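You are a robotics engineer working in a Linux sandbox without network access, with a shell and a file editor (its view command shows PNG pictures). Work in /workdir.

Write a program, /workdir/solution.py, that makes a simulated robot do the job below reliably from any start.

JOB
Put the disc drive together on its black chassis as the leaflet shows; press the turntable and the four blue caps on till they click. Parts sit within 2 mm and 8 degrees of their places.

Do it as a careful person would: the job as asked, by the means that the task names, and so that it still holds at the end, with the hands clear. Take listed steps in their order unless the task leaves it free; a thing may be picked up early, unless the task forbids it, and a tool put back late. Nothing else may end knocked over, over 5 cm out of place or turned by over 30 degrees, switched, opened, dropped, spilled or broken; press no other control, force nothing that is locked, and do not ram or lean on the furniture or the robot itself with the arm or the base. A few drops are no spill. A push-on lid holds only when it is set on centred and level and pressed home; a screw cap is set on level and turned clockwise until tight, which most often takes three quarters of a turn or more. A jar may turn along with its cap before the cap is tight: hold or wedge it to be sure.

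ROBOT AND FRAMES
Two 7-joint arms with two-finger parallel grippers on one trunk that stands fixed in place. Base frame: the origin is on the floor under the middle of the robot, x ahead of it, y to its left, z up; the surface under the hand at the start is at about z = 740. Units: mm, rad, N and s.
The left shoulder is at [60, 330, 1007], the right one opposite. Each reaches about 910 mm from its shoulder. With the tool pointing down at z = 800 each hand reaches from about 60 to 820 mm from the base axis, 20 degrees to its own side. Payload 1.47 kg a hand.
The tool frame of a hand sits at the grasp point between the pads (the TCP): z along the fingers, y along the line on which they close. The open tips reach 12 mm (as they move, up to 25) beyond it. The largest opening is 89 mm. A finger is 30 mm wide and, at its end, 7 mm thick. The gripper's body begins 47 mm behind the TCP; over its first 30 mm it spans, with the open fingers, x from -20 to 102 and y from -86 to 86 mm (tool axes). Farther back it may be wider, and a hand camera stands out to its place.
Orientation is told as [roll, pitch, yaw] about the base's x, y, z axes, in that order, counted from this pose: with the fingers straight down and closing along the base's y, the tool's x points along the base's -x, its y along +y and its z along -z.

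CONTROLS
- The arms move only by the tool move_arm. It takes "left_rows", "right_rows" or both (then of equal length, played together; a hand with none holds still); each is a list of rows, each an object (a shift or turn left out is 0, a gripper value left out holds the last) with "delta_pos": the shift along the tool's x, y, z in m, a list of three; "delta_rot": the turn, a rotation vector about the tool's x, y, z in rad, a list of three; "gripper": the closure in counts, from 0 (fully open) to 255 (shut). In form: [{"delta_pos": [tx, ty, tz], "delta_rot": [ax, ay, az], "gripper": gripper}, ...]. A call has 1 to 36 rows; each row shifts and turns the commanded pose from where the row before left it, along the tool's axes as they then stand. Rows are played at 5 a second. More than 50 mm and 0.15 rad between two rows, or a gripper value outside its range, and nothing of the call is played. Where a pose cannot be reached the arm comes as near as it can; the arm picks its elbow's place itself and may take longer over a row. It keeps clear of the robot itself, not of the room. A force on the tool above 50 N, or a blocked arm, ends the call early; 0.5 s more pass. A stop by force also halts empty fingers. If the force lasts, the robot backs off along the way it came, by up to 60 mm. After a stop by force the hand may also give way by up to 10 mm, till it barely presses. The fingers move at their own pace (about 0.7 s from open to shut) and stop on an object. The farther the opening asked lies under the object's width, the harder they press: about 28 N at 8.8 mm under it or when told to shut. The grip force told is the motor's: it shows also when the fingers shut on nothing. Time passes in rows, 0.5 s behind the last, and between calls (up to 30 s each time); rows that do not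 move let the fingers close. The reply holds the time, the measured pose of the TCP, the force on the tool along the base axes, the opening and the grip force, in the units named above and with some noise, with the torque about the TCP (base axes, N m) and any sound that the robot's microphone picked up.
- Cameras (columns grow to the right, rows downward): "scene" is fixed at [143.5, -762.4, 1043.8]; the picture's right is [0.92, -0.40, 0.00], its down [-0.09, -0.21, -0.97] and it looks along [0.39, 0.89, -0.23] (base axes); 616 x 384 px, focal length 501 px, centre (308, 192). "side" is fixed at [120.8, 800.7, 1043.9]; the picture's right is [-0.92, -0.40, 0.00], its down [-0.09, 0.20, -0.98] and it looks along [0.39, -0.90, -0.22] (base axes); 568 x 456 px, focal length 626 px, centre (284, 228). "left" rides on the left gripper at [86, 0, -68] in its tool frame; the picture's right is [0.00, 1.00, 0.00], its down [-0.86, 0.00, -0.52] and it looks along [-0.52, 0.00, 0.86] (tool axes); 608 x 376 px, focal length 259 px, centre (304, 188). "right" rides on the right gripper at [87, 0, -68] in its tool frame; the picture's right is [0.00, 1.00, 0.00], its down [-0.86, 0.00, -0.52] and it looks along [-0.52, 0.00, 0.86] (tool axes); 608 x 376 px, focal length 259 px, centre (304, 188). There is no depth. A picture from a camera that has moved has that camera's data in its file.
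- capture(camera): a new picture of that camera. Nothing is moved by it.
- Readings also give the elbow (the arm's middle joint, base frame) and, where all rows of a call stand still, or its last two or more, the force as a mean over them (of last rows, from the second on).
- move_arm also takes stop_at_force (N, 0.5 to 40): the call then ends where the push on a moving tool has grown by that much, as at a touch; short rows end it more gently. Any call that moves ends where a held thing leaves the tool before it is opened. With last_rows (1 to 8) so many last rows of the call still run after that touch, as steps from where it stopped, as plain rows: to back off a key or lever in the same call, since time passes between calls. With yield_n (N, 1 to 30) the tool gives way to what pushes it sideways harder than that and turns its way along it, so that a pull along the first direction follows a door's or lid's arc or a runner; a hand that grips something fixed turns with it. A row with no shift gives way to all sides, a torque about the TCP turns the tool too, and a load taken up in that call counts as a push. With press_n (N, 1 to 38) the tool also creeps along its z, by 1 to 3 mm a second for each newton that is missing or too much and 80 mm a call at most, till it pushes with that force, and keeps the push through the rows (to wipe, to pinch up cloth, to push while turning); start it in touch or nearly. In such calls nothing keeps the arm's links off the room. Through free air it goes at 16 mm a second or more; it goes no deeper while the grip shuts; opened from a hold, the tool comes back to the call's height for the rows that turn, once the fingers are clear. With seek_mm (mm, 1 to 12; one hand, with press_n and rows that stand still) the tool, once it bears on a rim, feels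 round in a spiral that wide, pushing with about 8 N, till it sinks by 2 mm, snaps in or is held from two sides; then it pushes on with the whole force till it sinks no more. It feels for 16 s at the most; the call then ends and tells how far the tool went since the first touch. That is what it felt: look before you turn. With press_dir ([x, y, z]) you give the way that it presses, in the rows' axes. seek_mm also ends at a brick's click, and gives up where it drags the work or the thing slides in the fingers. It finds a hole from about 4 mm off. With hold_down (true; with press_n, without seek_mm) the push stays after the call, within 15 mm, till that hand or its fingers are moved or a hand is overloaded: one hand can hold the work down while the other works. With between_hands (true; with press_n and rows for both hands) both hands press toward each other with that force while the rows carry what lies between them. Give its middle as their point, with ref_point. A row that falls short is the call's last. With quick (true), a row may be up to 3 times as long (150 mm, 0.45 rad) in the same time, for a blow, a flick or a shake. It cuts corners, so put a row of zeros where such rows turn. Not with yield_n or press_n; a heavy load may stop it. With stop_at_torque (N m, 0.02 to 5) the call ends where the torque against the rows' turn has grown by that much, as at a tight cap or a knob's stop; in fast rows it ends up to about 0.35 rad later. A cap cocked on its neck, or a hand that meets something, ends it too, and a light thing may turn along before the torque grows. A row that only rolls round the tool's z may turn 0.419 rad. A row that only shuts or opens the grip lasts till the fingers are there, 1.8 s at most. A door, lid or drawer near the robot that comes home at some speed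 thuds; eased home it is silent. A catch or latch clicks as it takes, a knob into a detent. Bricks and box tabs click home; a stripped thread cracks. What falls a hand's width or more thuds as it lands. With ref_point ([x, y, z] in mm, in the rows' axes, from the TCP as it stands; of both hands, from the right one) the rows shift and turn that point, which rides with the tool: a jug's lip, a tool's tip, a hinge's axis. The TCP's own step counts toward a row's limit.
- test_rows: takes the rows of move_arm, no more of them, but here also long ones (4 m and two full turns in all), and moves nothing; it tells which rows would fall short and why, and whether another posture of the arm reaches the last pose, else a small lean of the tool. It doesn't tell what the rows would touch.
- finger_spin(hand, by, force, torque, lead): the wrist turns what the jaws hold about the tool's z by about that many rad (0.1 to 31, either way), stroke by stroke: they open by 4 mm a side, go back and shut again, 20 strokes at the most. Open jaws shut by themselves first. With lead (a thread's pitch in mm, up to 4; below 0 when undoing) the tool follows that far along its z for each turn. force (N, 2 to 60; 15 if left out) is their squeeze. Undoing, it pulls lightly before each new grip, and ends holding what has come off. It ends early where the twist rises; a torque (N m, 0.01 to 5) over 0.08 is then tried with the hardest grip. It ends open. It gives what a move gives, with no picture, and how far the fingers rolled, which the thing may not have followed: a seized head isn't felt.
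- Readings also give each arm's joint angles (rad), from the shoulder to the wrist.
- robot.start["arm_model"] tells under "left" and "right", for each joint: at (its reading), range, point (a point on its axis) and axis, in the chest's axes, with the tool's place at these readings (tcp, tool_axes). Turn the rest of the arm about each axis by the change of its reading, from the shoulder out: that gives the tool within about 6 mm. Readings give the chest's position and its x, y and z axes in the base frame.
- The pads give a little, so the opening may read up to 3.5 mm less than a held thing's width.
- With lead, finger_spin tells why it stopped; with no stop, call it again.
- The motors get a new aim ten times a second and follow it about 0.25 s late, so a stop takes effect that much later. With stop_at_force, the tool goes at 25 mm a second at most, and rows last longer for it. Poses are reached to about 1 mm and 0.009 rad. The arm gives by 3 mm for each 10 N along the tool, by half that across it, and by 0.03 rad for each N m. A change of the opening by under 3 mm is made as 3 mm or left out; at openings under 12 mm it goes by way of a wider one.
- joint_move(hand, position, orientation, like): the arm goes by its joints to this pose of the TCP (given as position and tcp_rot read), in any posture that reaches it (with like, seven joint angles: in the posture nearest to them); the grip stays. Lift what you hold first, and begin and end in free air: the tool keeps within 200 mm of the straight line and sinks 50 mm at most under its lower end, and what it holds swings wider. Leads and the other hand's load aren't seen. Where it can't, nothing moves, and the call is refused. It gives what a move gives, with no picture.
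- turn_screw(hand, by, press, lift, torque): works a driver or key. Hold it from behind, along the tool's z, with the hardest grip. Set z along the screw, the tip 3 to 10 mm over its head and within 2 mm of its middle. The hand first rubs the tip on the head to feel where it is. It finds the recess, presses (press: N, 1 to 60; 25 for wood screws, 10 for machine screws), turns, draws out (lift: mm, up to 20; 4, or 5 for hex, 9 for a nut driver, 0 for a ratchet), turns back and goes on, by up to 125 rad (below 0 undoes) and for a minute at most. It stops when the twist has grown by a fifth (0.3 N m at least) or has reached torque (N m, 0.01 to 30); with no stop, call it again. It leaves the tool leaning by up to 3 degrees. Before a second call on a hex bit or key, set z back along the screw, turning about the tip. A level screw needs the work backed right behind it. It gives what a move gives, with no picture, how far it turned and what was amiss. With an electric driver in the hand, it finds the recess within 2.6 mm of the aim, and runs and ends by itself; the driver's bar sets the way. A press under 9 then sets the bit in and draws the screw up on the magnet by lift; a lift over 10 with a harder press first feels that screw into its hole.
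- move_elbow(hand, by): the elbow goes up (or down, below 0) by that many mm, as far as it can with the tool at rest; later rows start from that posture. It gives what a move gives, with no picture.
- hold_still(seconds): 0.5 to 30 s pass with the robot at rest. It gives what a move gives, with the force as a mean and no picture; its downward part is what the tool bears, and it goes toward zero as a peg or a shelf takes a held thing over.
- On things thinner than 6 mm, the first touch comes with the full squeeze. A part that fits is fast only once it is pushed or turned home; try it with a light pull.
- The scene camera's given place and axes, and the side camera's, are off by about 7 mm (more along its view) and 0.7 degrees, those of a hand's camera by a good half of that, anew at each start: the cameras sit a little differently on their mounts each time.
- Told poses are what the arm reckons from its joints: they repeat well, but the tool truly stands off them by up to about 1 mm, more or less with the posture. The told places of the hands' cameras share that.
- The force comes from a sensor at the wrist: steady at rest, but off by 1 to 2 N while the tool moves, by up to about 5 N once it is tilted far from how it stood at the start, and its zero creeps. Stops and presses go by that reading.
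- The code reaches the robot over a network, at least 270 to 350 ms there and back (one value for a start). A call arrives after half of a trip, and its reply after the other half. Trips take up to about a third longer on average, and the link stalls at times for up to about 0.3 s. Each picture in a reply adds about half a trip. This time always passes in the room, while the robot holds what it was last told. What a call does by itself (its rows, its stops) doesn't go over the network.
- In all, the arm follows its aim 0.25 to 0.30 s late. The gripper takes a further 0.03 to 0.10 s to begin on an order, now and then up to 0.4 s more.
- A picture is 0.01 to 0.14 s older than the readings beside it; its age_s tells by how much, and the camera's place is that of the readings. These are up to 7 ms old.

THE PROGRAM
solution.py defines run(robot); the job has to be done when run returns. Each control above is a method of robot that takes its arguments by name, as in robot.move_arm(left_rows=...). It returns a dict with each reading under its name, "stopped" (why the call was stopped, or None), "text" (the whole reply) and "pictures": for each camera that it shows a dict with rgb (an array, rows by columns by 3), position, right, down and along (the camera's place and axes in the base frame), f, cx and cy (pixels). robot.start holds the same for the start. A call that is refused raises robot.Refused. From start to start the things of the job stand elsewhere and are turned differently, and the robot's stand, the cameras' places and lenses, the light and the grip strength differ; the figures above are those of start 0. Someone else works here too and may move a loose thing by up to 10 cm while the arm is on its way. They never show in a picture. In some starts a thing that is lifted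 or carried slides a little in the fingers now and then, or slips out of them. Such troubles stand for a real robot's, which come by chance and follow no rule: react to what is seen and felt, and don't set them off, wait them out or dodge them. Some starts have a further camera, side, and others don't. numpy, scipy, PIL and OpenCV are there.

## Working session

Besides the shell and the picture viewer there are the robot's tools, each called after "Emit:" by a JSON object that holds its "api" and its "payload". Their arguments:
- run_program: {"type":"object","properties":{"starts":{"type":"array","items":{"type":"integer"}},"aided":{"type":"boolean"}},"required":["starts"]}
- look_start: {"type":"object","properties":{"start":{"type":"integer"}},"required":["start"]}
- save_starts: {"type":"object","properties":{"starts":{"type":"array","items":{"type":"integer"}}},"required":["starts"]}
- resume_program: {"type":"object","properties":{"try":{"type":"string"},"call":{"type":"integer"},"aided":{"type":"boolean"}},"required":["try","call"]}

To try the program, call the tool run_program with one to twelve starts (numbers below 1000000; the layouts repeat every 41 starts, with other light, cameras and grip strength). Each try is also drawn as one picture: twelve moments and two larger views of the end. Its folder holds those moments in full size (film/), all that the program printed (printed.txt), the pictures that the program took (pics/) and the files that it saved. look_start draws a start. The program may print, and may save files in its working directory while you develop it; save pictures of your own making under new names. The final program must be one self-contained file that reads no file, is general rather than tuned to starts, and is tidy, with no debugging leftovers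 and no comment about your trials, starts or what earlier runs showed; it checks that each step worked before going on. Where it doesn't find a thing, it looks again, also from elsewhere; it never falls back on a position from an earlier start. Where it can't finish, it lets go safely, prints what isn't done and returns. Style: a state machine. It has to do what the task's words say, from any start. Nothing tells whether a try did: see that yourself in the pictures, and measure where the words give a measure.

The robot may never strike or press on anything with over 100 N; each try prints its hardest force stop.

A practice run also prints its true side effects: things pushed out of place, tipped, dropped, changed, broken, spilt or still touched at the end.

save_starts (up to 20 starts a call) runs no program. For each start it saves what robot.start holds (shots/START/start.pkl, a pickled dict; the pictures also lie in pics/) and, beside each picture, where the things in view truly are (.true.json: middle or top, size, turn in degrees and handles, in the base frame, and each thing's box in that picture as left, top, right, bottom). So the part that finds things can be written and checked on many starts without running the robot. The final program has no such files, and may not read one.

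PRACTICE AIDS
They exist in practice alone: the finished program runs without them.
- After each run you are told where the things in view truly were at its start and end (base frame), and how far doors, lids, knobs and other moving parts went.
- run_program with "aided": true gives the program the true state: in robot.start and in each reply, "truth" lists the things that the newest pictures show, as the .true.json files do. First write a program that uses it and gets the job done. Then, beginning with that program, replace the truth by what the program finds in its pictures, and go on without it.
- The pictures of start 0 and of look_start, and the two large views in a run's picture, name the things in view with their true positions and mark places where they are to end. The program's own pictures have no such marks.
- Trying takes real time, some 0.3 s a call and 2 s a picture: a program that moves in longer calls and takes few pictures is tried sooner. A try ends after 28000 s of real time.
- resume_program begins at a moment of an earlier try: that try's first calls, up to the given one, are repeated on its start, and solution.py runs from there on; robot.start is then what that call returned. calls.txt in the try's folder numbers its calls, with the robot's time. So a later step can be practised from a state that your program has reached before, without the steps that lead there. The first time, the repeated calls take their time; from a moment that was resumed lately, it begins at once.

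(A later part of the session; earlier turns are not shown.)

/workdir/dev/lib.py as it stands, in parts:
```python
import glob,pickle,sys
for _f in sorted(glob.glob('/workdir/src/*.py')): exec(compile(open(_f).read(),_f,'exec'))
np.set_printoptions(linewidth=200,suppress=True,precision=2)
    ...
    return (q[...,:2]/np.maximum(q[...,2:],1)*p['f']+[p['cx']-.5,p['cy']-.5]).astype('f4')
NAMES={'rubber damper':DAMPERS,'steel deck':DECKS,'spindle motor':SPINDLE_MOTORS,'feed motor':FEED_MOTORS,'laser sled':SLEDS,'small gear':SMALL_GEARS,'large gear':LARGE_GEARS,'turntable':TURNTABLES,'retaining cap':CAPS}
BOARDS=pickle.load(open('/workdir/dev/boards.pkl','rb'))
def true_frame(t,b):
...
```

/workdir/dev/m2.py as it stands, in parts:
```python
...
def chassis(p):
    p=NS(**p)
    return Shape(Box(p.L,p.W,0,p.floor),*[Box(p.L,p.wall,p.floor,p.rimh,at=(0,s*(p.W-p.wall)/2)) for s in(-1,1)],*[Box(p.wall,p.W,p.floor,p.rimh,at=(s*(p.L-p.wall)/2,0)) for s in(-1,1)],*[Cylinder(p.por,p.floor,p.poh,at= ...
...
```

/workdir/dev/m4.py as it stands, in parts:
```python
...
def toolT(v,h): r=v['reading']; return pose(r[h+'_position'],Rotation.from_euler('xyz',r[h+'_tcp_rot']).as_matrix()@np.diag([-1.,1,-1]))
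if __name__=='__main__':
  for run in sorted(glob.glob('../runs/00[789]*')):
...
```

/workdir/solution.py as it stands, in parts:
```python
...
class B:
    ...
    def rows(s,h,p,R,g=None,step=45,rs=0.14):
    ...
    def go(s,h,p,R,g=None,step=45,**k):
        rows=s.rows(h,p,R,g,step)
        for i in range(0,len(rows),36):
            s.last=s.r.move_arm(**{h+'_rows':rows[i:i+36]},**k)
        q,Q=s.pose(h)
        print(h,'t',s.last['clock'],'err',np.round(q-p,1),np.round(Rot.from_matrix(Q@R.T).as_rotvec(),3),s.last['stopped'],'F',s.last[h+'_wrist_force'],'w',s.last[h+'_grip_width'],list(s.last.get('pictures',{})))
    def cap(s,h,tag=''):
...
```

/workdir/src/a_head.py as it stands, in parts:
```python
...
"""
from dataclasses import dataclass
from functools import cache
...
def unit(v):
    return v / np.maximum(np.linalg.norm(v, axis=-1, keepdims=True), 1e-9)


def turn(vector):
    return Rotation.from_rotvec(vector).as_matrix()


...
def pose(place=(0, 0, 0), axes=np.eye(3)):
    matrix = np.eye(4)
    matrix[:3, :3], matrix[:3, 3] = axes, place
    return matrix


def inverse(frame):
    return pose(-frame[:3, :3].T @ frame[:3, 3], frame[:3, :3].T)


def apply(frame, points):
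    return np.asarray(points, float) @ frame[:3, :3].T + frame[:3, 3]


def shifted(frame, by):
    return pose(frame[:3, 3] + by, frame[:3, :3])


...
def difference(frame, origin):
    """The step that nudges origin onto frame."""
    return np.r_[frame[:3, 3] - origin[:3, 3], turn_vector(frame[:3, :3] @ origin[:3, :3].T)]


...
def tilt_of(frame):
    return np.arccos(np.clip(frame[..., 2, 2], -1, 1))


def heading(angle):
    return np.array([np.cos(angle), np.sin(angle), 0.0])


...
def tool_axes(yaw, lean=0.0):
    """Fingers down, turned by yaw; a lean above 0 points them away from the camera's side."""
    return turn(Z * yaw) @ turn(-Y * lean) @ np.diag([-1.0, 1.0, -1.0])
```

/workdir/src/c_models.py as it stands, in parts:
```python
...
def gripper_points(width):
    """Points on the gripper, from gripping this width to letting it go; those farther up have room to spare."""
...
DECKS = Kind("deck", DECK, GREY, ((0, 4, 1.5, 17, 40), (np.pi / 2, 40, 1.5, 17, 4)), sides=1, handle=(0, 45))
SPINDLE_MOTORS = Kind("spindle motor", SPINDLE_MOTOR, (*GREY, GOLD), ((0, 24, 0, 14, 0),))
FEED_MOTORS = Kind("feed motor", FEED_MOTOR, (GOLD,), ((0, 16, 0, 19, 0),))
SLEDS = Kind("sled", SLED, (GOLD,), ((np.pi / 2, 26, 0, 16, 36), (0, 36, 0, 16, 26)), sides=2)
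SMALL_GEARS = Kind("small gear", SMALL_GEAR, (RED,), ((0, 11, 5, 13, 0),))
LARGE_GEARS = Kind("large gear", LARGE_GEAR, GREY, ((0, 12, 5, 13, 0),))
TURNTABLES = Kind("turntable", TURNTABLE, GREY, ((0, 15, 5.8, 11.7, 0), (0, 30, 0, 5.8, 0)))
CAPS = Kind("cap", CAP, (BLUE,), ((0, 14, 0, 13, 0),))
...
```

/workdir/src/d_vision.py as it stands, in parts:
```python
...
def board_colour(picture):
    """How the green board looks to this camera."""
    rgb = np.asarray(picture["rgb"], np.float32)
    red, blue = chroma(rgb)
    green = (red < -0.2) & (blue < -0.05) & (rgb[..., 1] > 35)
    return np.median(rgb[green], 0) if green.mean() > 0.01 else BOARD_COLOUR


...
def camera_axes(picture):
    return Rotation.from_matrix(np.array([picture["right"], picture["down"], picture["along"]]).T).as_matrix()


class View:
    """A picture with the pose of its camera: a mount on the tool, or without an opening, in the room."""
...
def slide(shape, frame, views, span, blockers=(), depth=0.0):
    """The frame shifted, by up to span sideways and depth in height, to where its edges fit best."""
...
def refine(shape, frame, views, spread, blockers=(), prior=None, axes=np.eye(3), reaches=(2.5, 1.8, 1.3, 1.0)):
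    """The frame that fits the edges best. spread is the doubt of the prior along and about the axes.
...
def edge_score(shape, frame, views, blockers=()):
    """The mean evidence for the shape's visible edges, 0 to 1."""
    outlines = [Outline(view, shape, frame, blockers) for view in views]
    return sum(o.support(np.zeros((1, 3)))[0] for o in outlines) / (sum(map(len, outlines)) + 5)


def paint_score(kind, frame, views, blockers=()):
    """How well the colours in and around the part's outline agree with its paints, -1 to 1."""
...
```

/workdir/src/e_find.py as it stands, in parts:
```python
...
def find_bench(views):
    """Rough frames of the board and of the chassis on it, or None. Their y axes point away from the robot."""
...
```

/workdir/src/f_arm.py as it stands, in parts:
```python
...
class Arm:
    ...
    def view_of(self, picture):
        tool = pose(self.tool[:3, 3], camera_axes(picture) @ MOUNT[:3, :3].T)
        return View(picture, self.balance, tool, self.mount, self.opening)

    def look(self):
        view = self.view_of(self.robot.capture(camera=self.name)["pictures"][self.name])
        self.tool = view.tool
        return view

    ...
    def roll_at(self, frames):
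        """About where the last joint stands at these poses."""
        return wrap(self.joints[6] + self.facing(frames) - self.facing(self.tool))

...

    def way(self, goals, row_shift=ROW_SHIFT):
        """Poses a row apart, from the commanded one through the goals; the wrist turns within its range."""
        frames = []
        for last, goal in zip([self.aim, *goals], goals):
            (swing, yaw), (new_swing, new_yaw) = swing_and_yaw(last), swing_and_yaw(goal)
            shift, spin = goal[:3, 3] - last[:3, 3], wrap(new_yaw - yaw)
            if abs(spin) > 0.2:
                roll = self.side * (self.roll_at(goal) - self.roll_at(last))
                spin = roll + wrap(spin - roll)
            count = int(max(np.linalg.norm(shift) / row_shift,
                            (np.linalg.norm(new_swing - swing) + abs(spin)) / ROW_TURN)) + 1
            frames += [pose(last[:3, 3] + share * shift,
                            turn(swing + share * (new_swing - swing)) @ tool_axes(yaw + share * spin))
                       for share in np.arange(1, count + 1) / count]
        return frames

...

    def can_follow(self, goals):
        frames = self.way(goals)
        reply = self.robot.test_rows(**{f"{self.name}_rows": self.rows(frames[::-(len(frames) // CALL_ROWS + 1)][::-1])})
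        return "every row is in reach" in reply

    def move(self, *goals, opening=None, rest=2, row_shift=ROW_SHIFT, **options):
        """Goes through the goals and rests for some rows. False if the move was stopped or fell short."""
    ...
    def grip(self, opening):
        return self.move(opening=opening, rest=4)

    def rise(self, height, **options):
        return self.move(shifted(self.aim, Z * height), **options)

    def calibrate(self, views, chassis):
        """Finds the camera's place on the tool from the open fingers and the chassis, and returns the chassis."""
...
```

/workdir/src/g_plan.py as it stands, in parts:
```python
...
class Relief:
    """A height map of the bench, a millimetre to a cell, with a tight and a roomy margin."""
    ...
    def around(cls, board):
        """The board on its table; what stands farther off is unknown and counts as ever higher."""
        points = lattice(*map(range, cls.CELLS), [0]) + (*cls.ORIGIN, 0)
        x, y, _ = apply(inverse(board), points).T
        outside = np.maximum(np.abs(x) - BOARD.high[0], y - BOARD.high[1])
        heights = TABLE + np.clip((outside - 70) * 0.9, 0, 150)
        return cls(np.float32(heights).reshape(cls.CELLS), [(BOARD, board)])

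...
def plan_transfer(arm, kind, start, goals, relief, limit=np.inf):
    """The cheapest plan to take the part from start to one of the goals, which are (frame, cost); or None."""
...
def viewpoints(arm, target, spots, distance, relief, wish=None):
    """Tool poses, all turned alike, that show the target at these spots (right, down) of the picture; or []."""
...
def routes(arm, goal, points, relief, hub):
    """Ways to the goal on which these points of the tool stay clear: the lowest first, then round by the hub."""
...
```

```bash
cd /workdir && cat > src/h_job.py <<'E'
# ---------------------------------------------------------------- the job

@dataclass(eq=False)
class Thing:
    """Something loose on the bench: the kinds it may be, the likeliest first, and the room it takes."""
    kinds: list
    shape: Shape
    frame: np.ndarray


class Stuck(Exception):
    """The arm has no safe way to where it should go."""


AROUND = ((-0.55, -0.1), (0, -0.5), (0.55, -0.1))


class Assembly:
    def __init__(self, robot):
        self.robot, self.arms = robot, [Arm(robot, "left"), Arm(robot, "right")]
        self.arm = None
        self.things, self.built = [], {}

    def run(self):
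        state = self.set_up
        while state:
            state = state()

    def solids(self, without=None):
        return [(CHASSIS, self.chassis), *[(seat.kind.shape, frame) for seat, frame in self.built.items()],
                *[(thing.shape, thing.frame) for thing in self.things if thing is not without]]

    def relief(self, without=None):
        return Relief(self.ground.heights, self.solids(without))

    def base_of(self, seat):
        return dict(self.solids()[:1 + len(self.built)])[seat.base]

    def travel(self, goal, relief, opening=None, load=np.zeros((0, 3))):
        arm = self.arm
        points = np.vstack([gripper_points(arm.opening), gripper_points(opening or arm.opening), load])
        for way in itertools.islice(routes(arm, goal, points, relief, self.board[:3, 3] - 110 * X), 4):
            if arm.can_follow(way):
                if arm.move(*way, opening=opening):
                    return
                break
        raise Stuck

    def use(self, arm):
        if arm is not self.arm:
            self.arm = self.arms[arm is self.arms[0]]
            park = pose((400, 470 * self.arm.side, 1010), tool_axes(self.arm.side * 1.9))
            self.travel(park, self.relief())
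            self.arm = arm

    def look_at(self, target, spots, distance, wish=None):
        relief, views = self.relief(), []
        tools = viewpoints(self.arm, target, spots, distance, relief, wish)
        if tools and np.linalg.norm((tools[-1] - self.arm.aim)[:3, 3]) < np.linalg.norm((tools[0] - self.arm.aim)[:3, 3]):
            tools.reverse()
        for tool in tools:
            self.travel(tool, relief)
            views.append(self.arm.look())
        return views

    def set_up(self):
        pictures = self.robot.start["pictures"]
        views = [arm.view_of(pictures[arm.name]) for arm in self.arms]
        scene = pictures["scene"]
        views.append(View(scene, board_colour(scene), pose(scene["position"], camera_axes(scene))))
        self.board, self.chassis = find_bench(views)
        self.leaflet = self.board @ pose((0, 175, -8), turn(X * LEAFLET_SLOPE))
        self.ground = Relief(Relief.around(self.board).heights, [(LEAFLET, self.leaflet)])
        for arm in self.arms:
            self.use(arm)
            middle = self.chassis[:3, 3] + 10 * Z
            views = self.look_at(middle, ((-0.3, -0.1), (0.3, -0.25)), 200, (-1.9, 0))
            views += self.look_at(middle, ((0, -0.1),), 200, (-0.6, -0.3))
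            self.chassis = arm.calibrate(views, self.chassis)
        return self.survey

    def choose(self):
        self.seat = next((seat for seat in SEATS if seat not in self.built), None)
        if self.seat is None:
            return None
        found = [thing for thing in self.things if self.seat.kind in thing.kinds]
        self.thing = min(found, key=lambda thing: tilt_of(thing.frame))
        return self.examine

    def plan(self):
        seat, thing = self.seat, self.thing
        goal, relief = self.base_of(seat) @ pose(seat.place), self.relief(thing)
        self.goals = [(shifted(goal, Z * height), 0.15 * height) for height in (0, 3, 6) if height <= seat.mouth - 4]
        plans = [plan_transfer(arm, seat.kind, thing.frame, self.goals, relief) for arm in self.arms]
        self.transfer = min(filter(None, plans), key=lambda plan: plan.cost + 0.5 * (plan.arm is not self.arm))
        return self.pick

    def pick(self):
        plan, thing = self.transfer, self.thing
        arm, shape = plan.arm, thing.shape
        self.use(arm)
        self.travel(shifted(thing.frame @ inverse(plan.held), 26 * Z), self.relief(), plan.width + 8)
        view = arm.look()
        frame = slide(shape, thing.frame, [view], 3)
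        thing.frame = refine(shape, frame, [view], (2, 2, 0.3, 0.01, 0.01, 0.02))
        tool = thing.frame @ inverse(plan.held)
        arm.move(shifted(tool, 16 * Z), rest=0)
        arm.move(tool, stop_at_force=6)
        arm.grip(plan.width - 9)
        view = arm.look()
        self.held = inverse(arm.tool) @ thing.frame
        self.held = self.in_hand(view)
        self.things.remove(thing)
        arm.rise(12, row_shift=6, rest=0)
        return self.insert

    def in_hand(self, view):
        shape, frame = self.seat.kind.shape, view.tool @ self.held
        across = view.tool[:3, 1]
        axes = np.array([np.cross(across, Z), across, Z]).T
        found = refine(shape, slide(shape, frame, [view], 3), [view], (2, 2, 0.2, 0.02, 0.04, 0.02), axes=axes)
        return inverse(view.tool) @ found

    def insert(self):
        arm, seat, plan = self.arm, self.seat, self.transfer
        shape, place = seat.kind.shape, pose(seat.place) @ plan.spin
        base = self.base_of(seat)
        self.travel(shifted(base @ place, Z * (seat.mouth + 6)) @ inverse(self.held), self.relief(),
                    load=apply(self.held, shape.hull))
        view = arm.look()
        self.held = self.in_hand(view)
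        blockers = [(shape, view.tool @ self.held), *[solid for solid in self.solids()[:1 + len(self.built)] if solid[0] is not seat.base]]
        tight = 0.3 if seat.base is SPINDLE_MOTOR else 1
        base = refine(seat.base, slide(seat.base, base, [view], 2.5, blockers), [view], (2, 2, tight, 0.003, 0.003, 0.005), blockers)
        goal = base @ place @ inverse(self.held)
        arm.move(shifted(goal, Z * (seat.mouth + 2)))
        arm.move(shifted(goal, Z * (3 * plan.goal - 3 * (plan.goal == 0))), row_shift=3, stop_at_force=8)
        print('  height', (arm.tool - goal)[:3, 3], 'planned', 3 * plan.goal)
        if seat.clicks:
            arm.move(shifted(arm.aim, -12 * Z), row_shift=1.5, stop_at_force=35)
            print('  pressed', (arm.tool - goal)[:3, 3])
        arm.grip(plan.width + RELEASE)
        arm.move(shifted(arm.aim, Z * 28), row_shift=10)
        view = arm.look()
        self.built[seat] = base @ place
        if seat.kind in (DECKS, SPINDLE_MOTORS):
            self.built[seat] = refine(shape, base @ place, [view], (1, 1, 0.3, 0.003, 0.003, 0.01))
        return self.choose


def run(robot):
    Assembly(robot).run()
E
sed -i 's/^from dataclasses import dataclass$/import itertools\nfrom dataclasses import dataclass/' src/a_head.py
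cat > dev/hooks.py <<'E'

# ================= practice hooks
import pickle, time, traceback, zlib
np.set_printoptions(linewidth=200, suppress=True, precision=2)
LOG=[]; STATE={'name':'','truth':{}}
NAMES={'rubber damper':DAMPERS,'steel deck':DECKS,'spindle motor':SPINDLE_MOTORS,'feed motor':FEED_MOTORS,'laser sled':SLEDS,'small gear':SMALL_GEARS,'large gear':LARGE_GEARS,'turntable':TURNTABLES,'retaining cap':CAPS}
def _wrap(cls,name,f):
    old=getattr(cls,name); new=lambda self,*a,**k:f(old,self,*a,**k); setattr(cls,name,new)
def _look(old,arm):
    r=arm.robot.capture(camera=arm.name); p=r['pictures'][arm.name]; v=arm.view_of(p); arm.tool=v.tool
    v.truth=r.get('truth'); STATE['last']=v.truth; v.number=len(LOG); job=STATE['job']
    LOG.append(dict(state=STATE['name'],arm=arm.name,pic={**p,'rgb':cv2.imencode('.png',p['rgb'])[1]},tool=v.tool,aim=arm.aim,mount=arm.mount,balance=arm.balance,opening=arm.opening,truth=v.truth,clock=arm.reply['clock'],
      seat=SEATS.index(job.seat) if getattr(job,'seat',None) else None,held=getattr(job,'held',None),thing=getattr(getattr(job,'thing',None),'frame',None),chassis=getattr(job,'chassis',None),board=getattr(job,'board',None),built={SEATS.index(s):f for s,f in job.built.items()}))
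    return v
_wrap(Arm,'look',_look)
def _move(old,arm,*g,**k):
    aim=g[-1] if g else arm.aim; ok=old(arm,*g,**k); r=arm.reply; t=r['text']
    snd=[l for l in t.split('\n') if 'sound' in l.lower() or 'click' in l.lower() or 'thud' in l.lower()]
    if not ok or snd or VERBOSE or k.keys()-{'rest','opening','row_shift'}:
        print('    mv',arm.name[0],'t%.0f'%r['clock'],{a:b for a,b in k.items() if a not in('rest','row_shift')},'miss',difference(arm.tool,aim)[:3],'F',arm.force,'w',arm.opening,(r['stopped'] or '')[:70],snd or '')
    return ok
_wrap(Arm,'move',_move)
def _follow(old,arm,g):
    f=arm.way(g); r=arm.robot.test_rows(**{f"{arm.name}_rows": arm.rows(f[::-(len(f)//CALL_ROWS+1)][::-1])}); ok='every row is in reach' in r
    if not ok: print('    cannot',arm.name,g[-1][:3,3],'roll',arm.roll_at(g[-1]),r['text'][-330:].replace('\n',' '))
    return ok
_wrap(Arm,'can_follow',_follow)
def _state(name):
    def f(old,job):
        STATE['name']=name; STATE['job']=job; r=old(job); s=getattr(job,'seat',None)
        extra=''
        if name=='plan' and r==job.pick:
            p=job.transfer; g=inverse(p.held); extra='%s cost %.1f w%d lean %.0f held %s goal %d'%(p.arm.name,p.cost,p.width,np.degrees(np.arcsin(-g[2,0])),p.held[:3,3],p.goal)
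        if name=='examine' and job.thing is not None: extra='%s %s tilt %.0f'%([k.name for k in job.thing.kinds],job.thing.frame[:3,3],np.degrees(tilt_of(job.thing.frame)))
        if name!='choose': print('%s[%s]'%(name,s.kind.name if s else ''),'t%.0f'%max(a.reply['clock'] for a in job.arms),'#%d'%len(LOG),extra,flush=True)
        return r
    return f
def _in_hand(old,job,view,*a):
    h=old(job,view,*a)
    if h is None: print('    hand: none'); return h
    k=job.seat.kind; F=view.tool@h; m=apply(F,k.shape.middle); T=[t for t in view.truth or [] if NAMES.get(t['name']) is k]
    t=min(T,key=lambda t:np.linalg.norm(t['centre']-m)) if T else None
    print('    hand d',difference(h@pose(k.shape.middle),job.held@pose(k.shape.middle))*[1,1,1,57,57,57],'e%.2f p%.2f'%(edge_score(k.shape,F,[view]),paint_score(k,F,[view])),*(['true-est',(t['centre']-m)@view.tool[:3,:3],t.get('tilt')] if t else []))
    return h
_wrap(Assembly,'in_hand',_in_hand)
VERBOSE=False
#EXTRA
for _n in ('set_up','survey','choose','examine','plan','pick','insert','press','check','set_down','finish'):
    if hasattr(Assembly,_n): _wrap(Assembly,_n,_state(_n))
_run=run
def run(robot):
    t=time.time()
    try: _run(robot)
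    except Exception: print(traceback.format_exc()[-900:])
    finally: pickle.dump(LOG,open('log.pkl','wb')); print('real',round(time.time()-t),'cpu',round(time.process_time()))
E
cat > dev/x_truth.py <<'E'
def true_frame(t,b):
    k=NAMES[t['name']]; c=np.array(t['centre'],float); d=c[:2]-b; o=np.abs(d)-[155,350]
    out=np.r_[np.sign(d)*(np.arange(2)==o.argmax()),0]
    if k is DECKS and o.max()<0: out=unit(np.r_[d-[50,200],0])
    R=turn(np.cross(Z,out)*np.radians(t.get('tilt',0)))@turn(Z*(np.radians(t['yaw']) if k.sides else 0))
    return pose(c-R@[0,0,t['size'][2]/2],R)
def survey(self):
    self.board=self.chassis@pose((0,-40,0)); T={}
    self.ground = Relief(Relief.around(self.board).heights, [(LEAFLET, self.board @ pose((0, 195, -8), turn(X * LEAFLET_SLOPE)))])
    for arm in self.arms[::-1]:
        self.use(arm)
        for x,y in ((0,85),(160,85),(320,85),(320,-85),(160,-85),(0,-85))[::arm.side]:
            for v in self.look_at(apply(self.board,(-x*arm.side,y,0)),((0,-0.2),),240,(-1.9,-0.3)):
                for t in v.truth: T[t['name'],tuple(t['centre'])]=t
    self.things=[Thing([NAMES[t['name']]],NAMES[t['name']].shape,true_frame(t,self.board[:2,3])) for t in T.values() if t['name'] in NAMES]
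    return self.choose
def examine(self):
    th=self.thing; k=self.seat.kind; m=apply(th.frame,k.shape.middle)
    self.use(self.arms[int(m[1]<0)])
    V=self.look_at(m,AROUND,200 if k is DECKS else 145)
    t=min([t for t in V[-1].truth if NAMES.get(t['name']) is k],key=lambda t:np.linalg.norm(t['centre']-m))
    if np.linalg.norm(t['centre']-m)>5: th.frame=true_frame(t,self.board[:2,3]); print('moved'); return self.examine
    F0=true_frame(t,self.board[:2,3]); tl=.1 if t.get('tilt') else .002
    G=[F0]+([pose(F0[:3,3],turn(np.radians(t['tilt'])*heading(a))@turn(Z*np.radians(t['yaw']))) for a in np.arange(8)*np.pi/4] if t.get('tilt') and k is DECKS else [])
    th.frame=max((refine(k.shape,slide(k.shape,F,V,3,depth=3),V,(3,3,3,tl,tl,.05),reaches=(4,2.5,1.8,1.3,1)) for F in G),key=lambda F:edge_score(k.shape,F,V))
    print('    ex',th.frame[:3,3]-F0[:3,3],'e%.2f p%.2f'%(edge_score(k.shape,th.frame,V),paint_score(k,th.frame,V)))
    return self.plan
Assembly.survey=survey; Assembly.examine=examine
E
cat > dev/build.py <<'E'
import glob,sys
s='\n'.join(open(f).read().rstrip('\n')+'\n\n' for f in sorted(glob.glob('/workdir/src/*.py'))).rstrip('\n')+'\n'
if sys.argv[1:]!=['final']:
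    s+=open('/workdir/dev/hooks.py').read().replace('#EXTRA','\n'.join(open('/workdir/dev/'+f).read() for f in sys.argv[1:]))
open('/workdir/solution.py','w').write(s); exec(compile(s,'s','exec'),{'__name__':'__main__'}); print(s.count('\n'),'lines')
E
python dev/build.py x_truth.py
```

```text
1061 lines
```

Emit:
{"api": "run_program", "payload": {"starts": [7,23], "aided": true}}

```text
start 7: the program ran to its end; ended at 469 s after 327 calls; force stops 0; side effects: none; picture: runs/008_start7/film.png
truly, at the start (base frame, mm): rubber damper middle [388.0, 162.0, 754.0], turned -105.0 degrees; rubber damper middle [710.0, 36.0, 746.0], turned 166.0 degrees; rubber damper middle [579.0, -242.0, 754.0], turned 48.0 degrees; rubber damper middle [394.0, 213.0, 754.0], turned 27.0 degrees; steel deck middle [593.0, 152.0, 765.0], turned 91.0 degrees; spindle motor middle [372.0, -298.0, 752.0], turned 21.0 degrees; feed motor middle [502.0, -265.0, 757.0], turned -167.0 degrees; small gear middle [416.0, 9.0, 754.0], turned -112.0 degrees; large gear middle [463.0, -424.0, 754.0], turned 156.0 degrees; laser sled middle [488.0, -329.0, 756.0], turned 178.0 degrees; retaining cap middle [645.0, -214.0, 754.0], turned -35.0 degrees; retaining cap middle [447.0, -98.0, 754.0], turned 164.0 degrees; retaining cap middle [452.0, -179.0, 754.0], turned -147.0 degrees; retaining cap middle [596.0, -382.0, 754.0], turned 126.0 degrees; turntable middle [657.0, -282.0, 754.0], turned 21.0 degrees; green antistatic board middle [541.0, -100.0, 747.0], turned -90.0 degrees
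truly, at the end (base frame, mm): rubber damper middle [623.0, -160.0, 758.0], turned -154.0 degrees; rubber damper middle [620.0, -50.0, 758.0], turned 133.0 degrees; rubber damper middle [538.0, -53.0, 758.0], turned 66.0 degrees; rubber damper middle [541.0, -154.0, 758.0], turned 25.0 degrees; steel deck middle [581.0, -106.0, 774.0], turned -89.0 degrees; spindle motor middle [583.0, -73.0, 778.0], turned 11.0 degrees; feed motor middle [549.0, -79.0, 775.0], turned -137.0 degrees; small gear middle [548.0, -92.0, 791.0], turned -112.0 degrees; large gear middle [503.0, -279.0, 754.0], turned -173.0 degrees; laser sled middle [585.0, -129.0, 776.0], turned 90.0 degrees; retaining cap middle [645.0, -214.0, 754.0], turned -35.0 degrees; retaining cap middle [447.0, -98.0, 754.0], turned 164.0 degrees; retaining cap middle [452.0, -179.0, 754.0], turned -147.0 degrees; retaining cap middle [596.0, -382.0, 754.0], turned 126.0 degrees; turntable middle [657.0, -282.0, 754.0], turned 21.0 degrees; green antistatic board middle [541.0, -100.0, 747.0], turned -90.0 degrees
.18 true-est [-0.81  0.25  0.83] 0
pick[sled] t391 #75 
    hand d [ 0.07 -0.07 -0.03  0.23  0.07 -0.25] e0.61 p-0.22 true-est [-0.44  0.38  1.56] 0
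    mv r t399 {'stop_at_force': 8} miss [ 0.74 -0.17  1.98] F [-0.1 -0.4  4. ] w 26.1  
  height [ 0.74 -0.17 -1.02] planned 0
insert[sled] t403 #77 
    ex [ 0.43 -0.79  2.19] e0.48 p0.75
examine[small gear] t418 #80 ['small gear'] [416.43   8.21 749.69] tilt 0
plan[small gear] t418 #80 left cost 2.1 w11 lean -0 held [-12.     0.    30.86] goal 0
    mv l t425 {'stop_at_force': 6} miss [-1.57  0.01 -0.07] F [-0.1  0.2 -0.1] w 18.8  
    hand d [ 0.17  1.36  0.01 -0.05 -1.14 -0.02] e0.43 p0.80 true-est [-0.56  0.38  1.23] 0
pick[small gear] t429 #82 
    hand d [-0.16  0.01  0.   -0.07 -1.17 -0.02] e0.42 p0.85 true-est [-0.26  0.37  1.51] 1
    mv l t436 {'stop_at_force': 8} miss [ 0.13 -1.43 17.62] F [0.  0.1 0.3] w 11.2 stopped in row 4 (left hand): the force on the tool changed by as much 
  height [ 0.13 -1.43 14.62] planned 0
insert[small gear] t440 #84 
    ex [-0.26  0.25  1.44] e0.52 p0.49
examine[large gear] t454 #87 ['large gear'] [ 462.74 -423.75  748.94] tilt 0
plan[large gear] t454 #87 right cost 1.6 w12 lean -0 held [12.   -0.   30.89] goal 0
    mv r t462 {'stop_at_force': 6} miss [ 0.09 -0.98 -1.75] F [-0.1  0.2  0.4] w 20.1  
    hand d [ 0.12  0.79 -0.    0.09 -0.43  0.  ] e0.40 p0.07 true-est [-0.35  0.6   0.44] 0
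pick[large gear] t466 #89 
    mv r t469 {'opening': None} miss [-25.16 -84.69  -8.8 ] F [0.3 0.2 0.3] w 2.0 stopped in row 7 (right hand): the held thing left the tool; the comma 
   Assembly(robot).run()
    ~~~~~~~~~~~~~~~~~~~^^
  File "solution.py", line 853, in run
    state = state()
  File "solution.py", line 986, in <lambda>
    old=getattr(cls,name); new=lambda self,*a,**k:f(old,self,*a,**k); setattr(cls,name,new)
                                                  ~^^^^^^^^^^^^^^^^^
  File "solution.py", line 1008, in f
    STATE['name']=name; STATE['job']=job; r=old(job); s=getattr(job,'seat',None)
                                            ~~~^^^^^
  File "solution.py", line 954, in insert
    self.travel(shifted(base @ place, Z * (seat.mouth + 6)) @ inverse(self.held), self.relief(),
    ~~~~~~~~~~~^^^^^^^^^^^^^^^^^^^^^^^^^^^^^^^^^^^^^^^^^^^^^^^^^^^^^^^^^^^^^^^^^^^^^^^^^^^^^^^^^
                load=apply(self.held, shape.hull))
                ^^^^^^^^^^^^^^^^^^^^^^^^^^^^^^^^^^
  File "solution.py", line 873, in travel
    raise Stuck
<run_path>.Stuck

real 487 cpu 21

start 23: the program ran to its end; ended at 374 s after 256 calls; force stops 0; side effects: none; picture: runs/008_start23/film.png
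truly, at the start (base frame, mm): rubber damper middle [340.0, 107.0, 754.0], turned 51.0 degrees; rubber damper middle [362.0, 261.0, 754.0], turned -136.0 degrees; rubber damper middle [423.0, 200.0, 754.0], turned 61.0 degrees; rubber damper middle [389.0, 308.0, 754.0], turned -76.0 degrees; steel deck middle [574.0, 223.0, 765.0], turned 64.0 degrees; spindle motor middle [490.0, -62.0, 760.0], turned 7.0 degrees; feed motor middle [322.0, -202.0, 749.0], turned 75.0 degrees; small gear middle [343.0, -263.0, 754.0], turned 87.0 degrees; large gear middle [634.0, -220.0, 754.0], turned 77.0 degrees; laser sled middle [606.0, -90.0, 756.0], turned 178.0 degrees; retaining cap middle [662.0, 39.0, 746.0], turned -5.0 degrees; retaining cap middle [535.0, -145.0, 754.0], turned -116.0 degrees; retaining cap middle [324.0, -126.0, 746.0], turned -102.0 degrees; retaining cap middle [474.0, -110.0, 754.0], turned 114.0 degrees; turntable middle [414.0, -33.0, 754.0], turned -43.0 degrees; green antistatic board middle [491.0, 50.0, 747.0], turned -90.0 degrees
truly, at the end (base frame, mm): rubber damper middle [572.0, -3.0, 758.0], turned 11.0 degrees; rubber damper middle [572.0, 108.0, 758.0], turned -153.0 degrees; rubber damper middle [491.0, 107.0, 758.0], turned 50.0 degrees; rubber damper middle [490.0, -3.0, 758.0], turned -122.0 degrees; steel deck middle [532.0, 52.0, 774.0], turned -90.0 degrees; spindle motor middle [536.0, 87.0, 778.0], turned 6.0 degrees; feed motor middle [501.0, 80.0, 775.0], turned 1.0 degrees; small gear middle [343.0, -263.0, 754.0], turned 87.0 degrees; large gear middle [634.0, -220.0, 754.0], turned 77.0 degrees; laser sled middle [593.0, -73.0, 756.0], turned -168.0 degrees; retaining cap middle [662.0, 39.0, 746.0], turned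 -5.0 degrees; retaining cap middle [535.0, -145.0, 754.0], turned -116.0 degrees; retaining cap middle [324.0, -126.0, 746.0], turned -102.0 degrees; retaining cap middle [474.0, -110.0, 754.0], turned 114.0 degrees; turntable middle [414.0, -33.0, 754.0], turned -43.0 degrees; drive chassis middle [531.0, 52.0, 761.0], turned -90.0 degrees
 -0.15  1.62  0.  ] e0.60 p-0.43 true-est [ 0.8  -0.24  0.02] 0
pick[spindle motor] t301 #58 
    hand d [ 0.13 -0.03 -0.01  0.07  0.72 -0.01] e0.65 p-0.82 true-est [0.94 0.54 0.31] 2
    mv r t308 {'stop_at_force': 8} miss [0.59 0.97 3.53] F [0.5 0.  1.1] w 23.5 stopped in row 5 (right hand): the force on the tool changed by as muc 
  height [0.59 0.97 0.53] planned 0
insert[spindle motor] t312 #60 
    ex [-0.    0.11  1.02] e0.49 p0.36
examine[feed motor] t323 #63 ['feed motor'] [ 322.   -201.89  740.52] tilt 0
plan[feed motor] t323 #63 right cost 0.5 w16 lean -0 held [ 7.    0.   32.98] goal 0
    mv r t332 {'stop_at_force': 6} miss [ 0.58 -0.29 -0.76] F [0.6 0.2 0.4] w 23.5  
    hand d [-0.27  0.04  0.04 -0.32  1.37 -0.  ] e0.49 p-0.19 true-est [ 0.33  0.81 -0.06] 0
pick[feed motor] t336 #65 
    hand d [ 0.08 -0.15  0.02 -0.26 -0.06  0.  ] e0.42 p0.43 true-est [0.44 0.75 0.22] 2
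    mv r t345 {'stop_at_force': 8} miss [0.32 0.71 3.14] F [-1.3  0.2  6. ] w 15.1  
  height [0.32 0.71 0.14] planned 0
insert[feed motor] t349 #67 
    ex [ 0.4  -0.67  2.57] e0.69 p0.84
examine[sled] t359 #70 ['sled'] [606.4  -90.67 750.07] tilt 0
plan[sled] t359 #70 right cost 0.6 w36 lean -0 held [ 0.    0.   29.32] goal 0
    mv r t368 {'stop_at_force': 6} miss [ 0.72  0.88 -0.21] F [0.8 0.8 0.2] w 44.1  
    hand d [ 0.24 -0.42  0.02  0.04  1.04 -0.24] e0.54 p-0.01 true-est [-0.23 -0.75  1.48] 0
pick[sled] t372 #72 
    mv r t374 {'opening': None} miss [ 49.95 -82.88  11.25] F [0.6 0.  0.3] w 25.2 stopped in row 5 (right hand): the held thing left the tool; the comma 
   Assembly(robot).run()
    ~~~~~~~~~~~~~~~~~~~^^
  File "solution.py", line 853, in run
    state = state()
  File "solution.py", line 986, in <lambda>
    old=getattr(cls,name); new=lambda self,*a,**k:f(old,self,*a,**k); setattr(cls,name,new)
                                                  ~^^^^^^^^^^^^^^^^^
  File "solution.py", line 1008, in f
    STATE['name']=name; STATE['job']=job; r=old(job); s=getattr(job,'seat',None)
                                            ~~~^^^^^
  File "solution.py", line 954, in insert
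    self.travel(shifted(base @ place, Z * (seat.mouth + 6)) @ inverse(self.held), self.relief(),
    ~~~~~~~~~~~^^^^^^^^^^^^^^^^^^^^^^^^^^^^^^^^^^^^^^^^^^^^^^^^^^^^^^^^^^^^^^^^^^^^^^^^^^^^^^^^^
                load=apply(self.held, shape.hull))
                ^^^^^^^^^^^^^^^^^^^^^^^^^^^^^^^^^^
  File "solution.py", line 873, in travel
    raise Stuck
<run_path>.Stuck

real 382 cpu 19
```

```bash
cd /workdir && cut -c1-170 runs/008_start7/printed.txt | head -90; tail -5 runs/008_start7/calls.txt | cut -c1-400
```

```text
set_up[] t38 #6 
survey[] t90 #18 
    ex [ 0.56 -0.88  1.33] e0.71 p0.85
examine[damper] t100 #21 ['damper'] [388.56 161.12 749.33] tilt 0
plan[damper] t100 #21 right cost 0.8 w15 lean -0 held [ 0.    0.   26.47] goal 0
    mv r t114 {'stop_at_force': 6} miss [-0.7   0.36 -1.79] F [-0.2  0.3  0.3] w 22.8  
    hand d [ 0.26 -0.93  0.    0.02  0.47  0.  ] e0.28 p0.31 true-est [-1.07  1.26  1.31] 1
pick[damper] t118 #23 
    hand d [-0.09  0.06  0.01  0.18  0.07 -0.  ] e0.39 p-0.13 true-est [-0.9   0.56  1.32] 1
    mv r t126 {'stop_at_force': 8} miss [-0.18  0.63  4.38] F [0.  0.2 0.3] w 13.9 stopped in row 10 (right hand): the force on the tool changed by as mu 
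  height [-0.18  0.63  1.38] planned 0
insert[damper] t130 #25 
    ex [ 0.28 -1.47  1.62] e0.72 p0.88
examine[damper] t145 #28 ['damper'] [710.28  34.53 741.62] tilt 0
plan[damper] t145 #28 left cost 2.8 w15 lean -30 held [-15.     0.    25.66] goal 2
    mv l t153 {'stop_at_force': 6} miss [-0.87  0.71 -0.75] F [ 0.5 -0.1  0.7] w 22.8  
    hand d [-0.08  0.72 -0.05  0.04 -0.67  0.02] e0.39 p0.12 true-est [-0.43 -1.81  1.62] 0
pick[damper] t157 #30 
    hand d [-0.27 -1.43 -0.15  0.13 -1.22  0.08] e0.32 p0.42 true-est [-1.04 -0.08  1.16] 1
    mv l t165 {'stop_at_force': 8} miss [-1.51 -0.16 -0.88] F [-0.3 -0.3 -0.5] w 14.5  
  height [-1.51 -0.16  5.12] planned 6
insert[damper] t169 #32 
    ex [-0.38  0.19  0.77] e0.74 p0.86
examine[damper] t184 #35 ['damper'] [ 578.62 -241.81  748.77] tilt 0
plan[damper] t184 #35 right cost 0.8 w15 lean -0 held [ 0.    0.   26.47] goal 0
    mv r t192 {'stop_at_force': 6} miss [-0.27 -0.83 -0.72] F [ 0.1 -0.3  0.2] w 21.4  
    hand d [ 1.11  0.87  0.    0.07  0.32 -0.  ] e0.34 p0.26 true-est [-0.03 -0.71  0.75] 0
pick[damper] t196 #37 
    hand d [-0.06 -0.06  0.   -0.   -0.11  0.  ] e0.34 p0.09 true-est [-0.59 -0.55  0.44] 0
    mv r t204 {'stop_at_force': 8} miss [ 0.12 -0.67  4.32] F [ 0.  -0.3  1.2] w 13.9 stopped in row 11 (right hand): the force on the tool changed by as mu 
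  height [ 0.12 -0.67  1.32] planned 0
insert[damper] t208 #39 
    ex [ 0.62 -0.38  0.97] e0.71 p0.86
examine[damper] t222 #42 ['damper'] [394.62 212.62 748.97] tilt 0
plan[damper] t222 #42 left cost 1.0 w15 lean -0 held [ 4.    0.   26.47] goal 0
    mv l t230 {'stop_at_force': 6} miss [-0.82 -0.02 -0.64] F [ 0.4 -0.1 -0.1] w 21.4  
    hand d [ 0.41 -0.01  0.    0.03  0.51 -0.  ] e0.28 p0.75 true-est [-1.1   1.32  0.97] 0
pick[damper] t234 #44 
    hand d [ 2.08  0.29 -0.03 -0.03 -0.35 -0.  ] e0.23 p0.42 true-est [-4.13  0.44  4.07] 13
    mv l t241 {'stop_at_force': 8} miss [ 0.22  1.65 19.72] F [-0.5  0.2 -0.5] w 11.9 stopped in row 4 (left hand): the force on the tool changed by as much 
  height [ 0.22  1.65 16.72] planned 0
insert[damper] t245 #46 
    ex [ 0.7  -0.55  1.12] e0.64 p0.84
examine[deck] t255 #49 ['deck'] [593.7  151.45 756.12] tilt 0
plan[deck] t255 #49 left cost 0.9 w4 lean 10 held [ -5.39 -45.    33.61] goal 0
    mv l t266 {'stop_at_force': 6} miss [-0.96 -0.69 -0.67] F [ 0.2 -0.2 -0.1] w 12.5  
    hand d [0.09 0.88 0.06 0.13 0.09 0.06] e0.61 p0.88 true-est [-0.85  0.43  1.11] 0
pick[deck] t270 #51 
    hand d [-0.01  0.02  0.11 -0.36 -0.08 -0.05] e0.63 p0.76 true-est [ 1.12 -0.56  1.76] 1
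    mv l t281 {'stop_at_force': 8} miss [ 0.94 -0.43 15.46] F [ 0.5  0.  -0.3] w 4.0 stopped in row 5 (left hand): the force on the tool changed by as much 
  height [ 0.94 -0.43 12.46] planned 0
insert[deck] t284 #53 
    ex [-0.26  0.26  1.11] e0.61 p-0.23
examine[spindle motor] t301 #56 ['spindle motor'] [ 371.74 -297.74  740.61] tilt 0
plan[spindle motor] t301 #56 right cost 1.8 w24 lean -0 held [ 7.    0.   33.44] goal 0
    mv r t310 {'stop_at_force': 6} miss [-0.03 -0.86 -1.01] F [ 0.1 -0.2  0.2] w 32.0  
    hand d [-0.21  0.75 -0.01  0.21 -0.61  0.  ] e0.58 p-0.58 true-est [ 0.68  0.31 -0.17] 0
pick[spindle motor] t314 #58 
    hand d [-0.02  0.03 -0.02  0.25  0.01  0.  ] e0.42 p-0.73 true-est [0.42 0.12 0.25] 1
    mv r t322 {'stop_at_force': 8} miss [ 1.35  0.04 12.99] F [0.8 1.1 1.2] w 24.1 stopped in row 3 (right hand): the force on the tool changed by as muc 
  height [1.35 0.04 9.99] planned 0
insert[spindle motor] t325 #60 
    ex [ 0.05 -0.18  0.82] e0.50 p0.70
examine[feed motor] t335 #63 ['feed motor'] [ 502.05 -265.18  748.32] tilt 0
plan[feed motor] t335 #63 right cost 0.4 w16 lean -0 held [ 0.    0.   34.48] goal 0
    mv r t344 {'stop_at_force': 6} miss [-1.55 -0.78 -0.3 ] F [ 0.2 -0.1  0. ] w 23.8  
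    hand d [-0.53 -1.47  0.01 -0.34 -0.91 -0.01] e0.36 p0.55 true-est [-0.25  0.82 -0.2 ] 0
pick[feed motor] t348 #65 
    hand d [-0.3   0.17  0.01 -0.31  1.28 -0.01] e0.44 p0.49 true-est [ 0.46  0.69 -0.2 ] 1
    mv r t355 {'stop_at_force': 8} miss [-2.1  -0.3   3.63] F [ 0.2 -0.4  0.8] w 15.2 stopped in row 5 (right hand): the force on the tool changed by as muc 
  height [-2.1  -0.3   0.63] planned 0
insert[feed motor] t359 #67 
moved
examine[sled] t369 #70 ['sled'] [ 582.  -347.   747.5] tilt 0
    ex [-0.32  0.42  1.84] e0.69 p0.82
examine[sled] t378 #73 ['sled'] [ 581.68 -346.58  749.34] tilt 0
plan[sled] t378 #73 right cost 0.8 w26 lean -0 held [ 0.    0.   29.88] goal 0
    mv r t387 {'stop_at_force': 6} miss [ 0.57 -0.61 -1.21] F [0.4 0.2 0.3] w 34.0  
    hand d [ 0.23  0.04 -0.01 -0.16 -0.15  1.02] e0.63 p0.18 true-est [-0.81  0.25  0.83] 0
pick[sled] t391 #75 
    hand d [ 0.07 -0.07 -0.03  0.23  0.07 -0.25] e0.61 p-0.22 true-est [-0.44  0.38  1.56] 0
    mv r t399 {'stop_at_force': 8} miss [ 0.74 -0.17  1.98] F [-0.1 -0.4  4. ] w 26.1  
  height [ 0.74 -0.17 -1.02] planned 0
insert[sled] t403 #77 
    ex [ 0.43 -0.79  2.19] e0.48 p0.75
examine[small gear] t418 #80 ['small gear'] [416.43   8.21 749.69] tilt 0
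plan[small gear] t418 #80 left cost 2.1 w11 lean -0 held [-12.     0.    30.86] goal 0
    mv l t425 {'stop_at_force': 6} miss [-1.57  0.01 -0.07] F [-0.1  0.2 -0.1] w 18.8  
    hand d [ 0.17  1.36  0.01 -0.05 -1.14 -0.02] e0.43 p0.80 true-est [-0.56  0.38  1.23] 0
pick[small gear] t429 #82 
323 464.3 s move_arm
324 464.7 s capture
325 466.4 s move_arm
326 466.8 s test_rows
327 469.2 s move_arm
```

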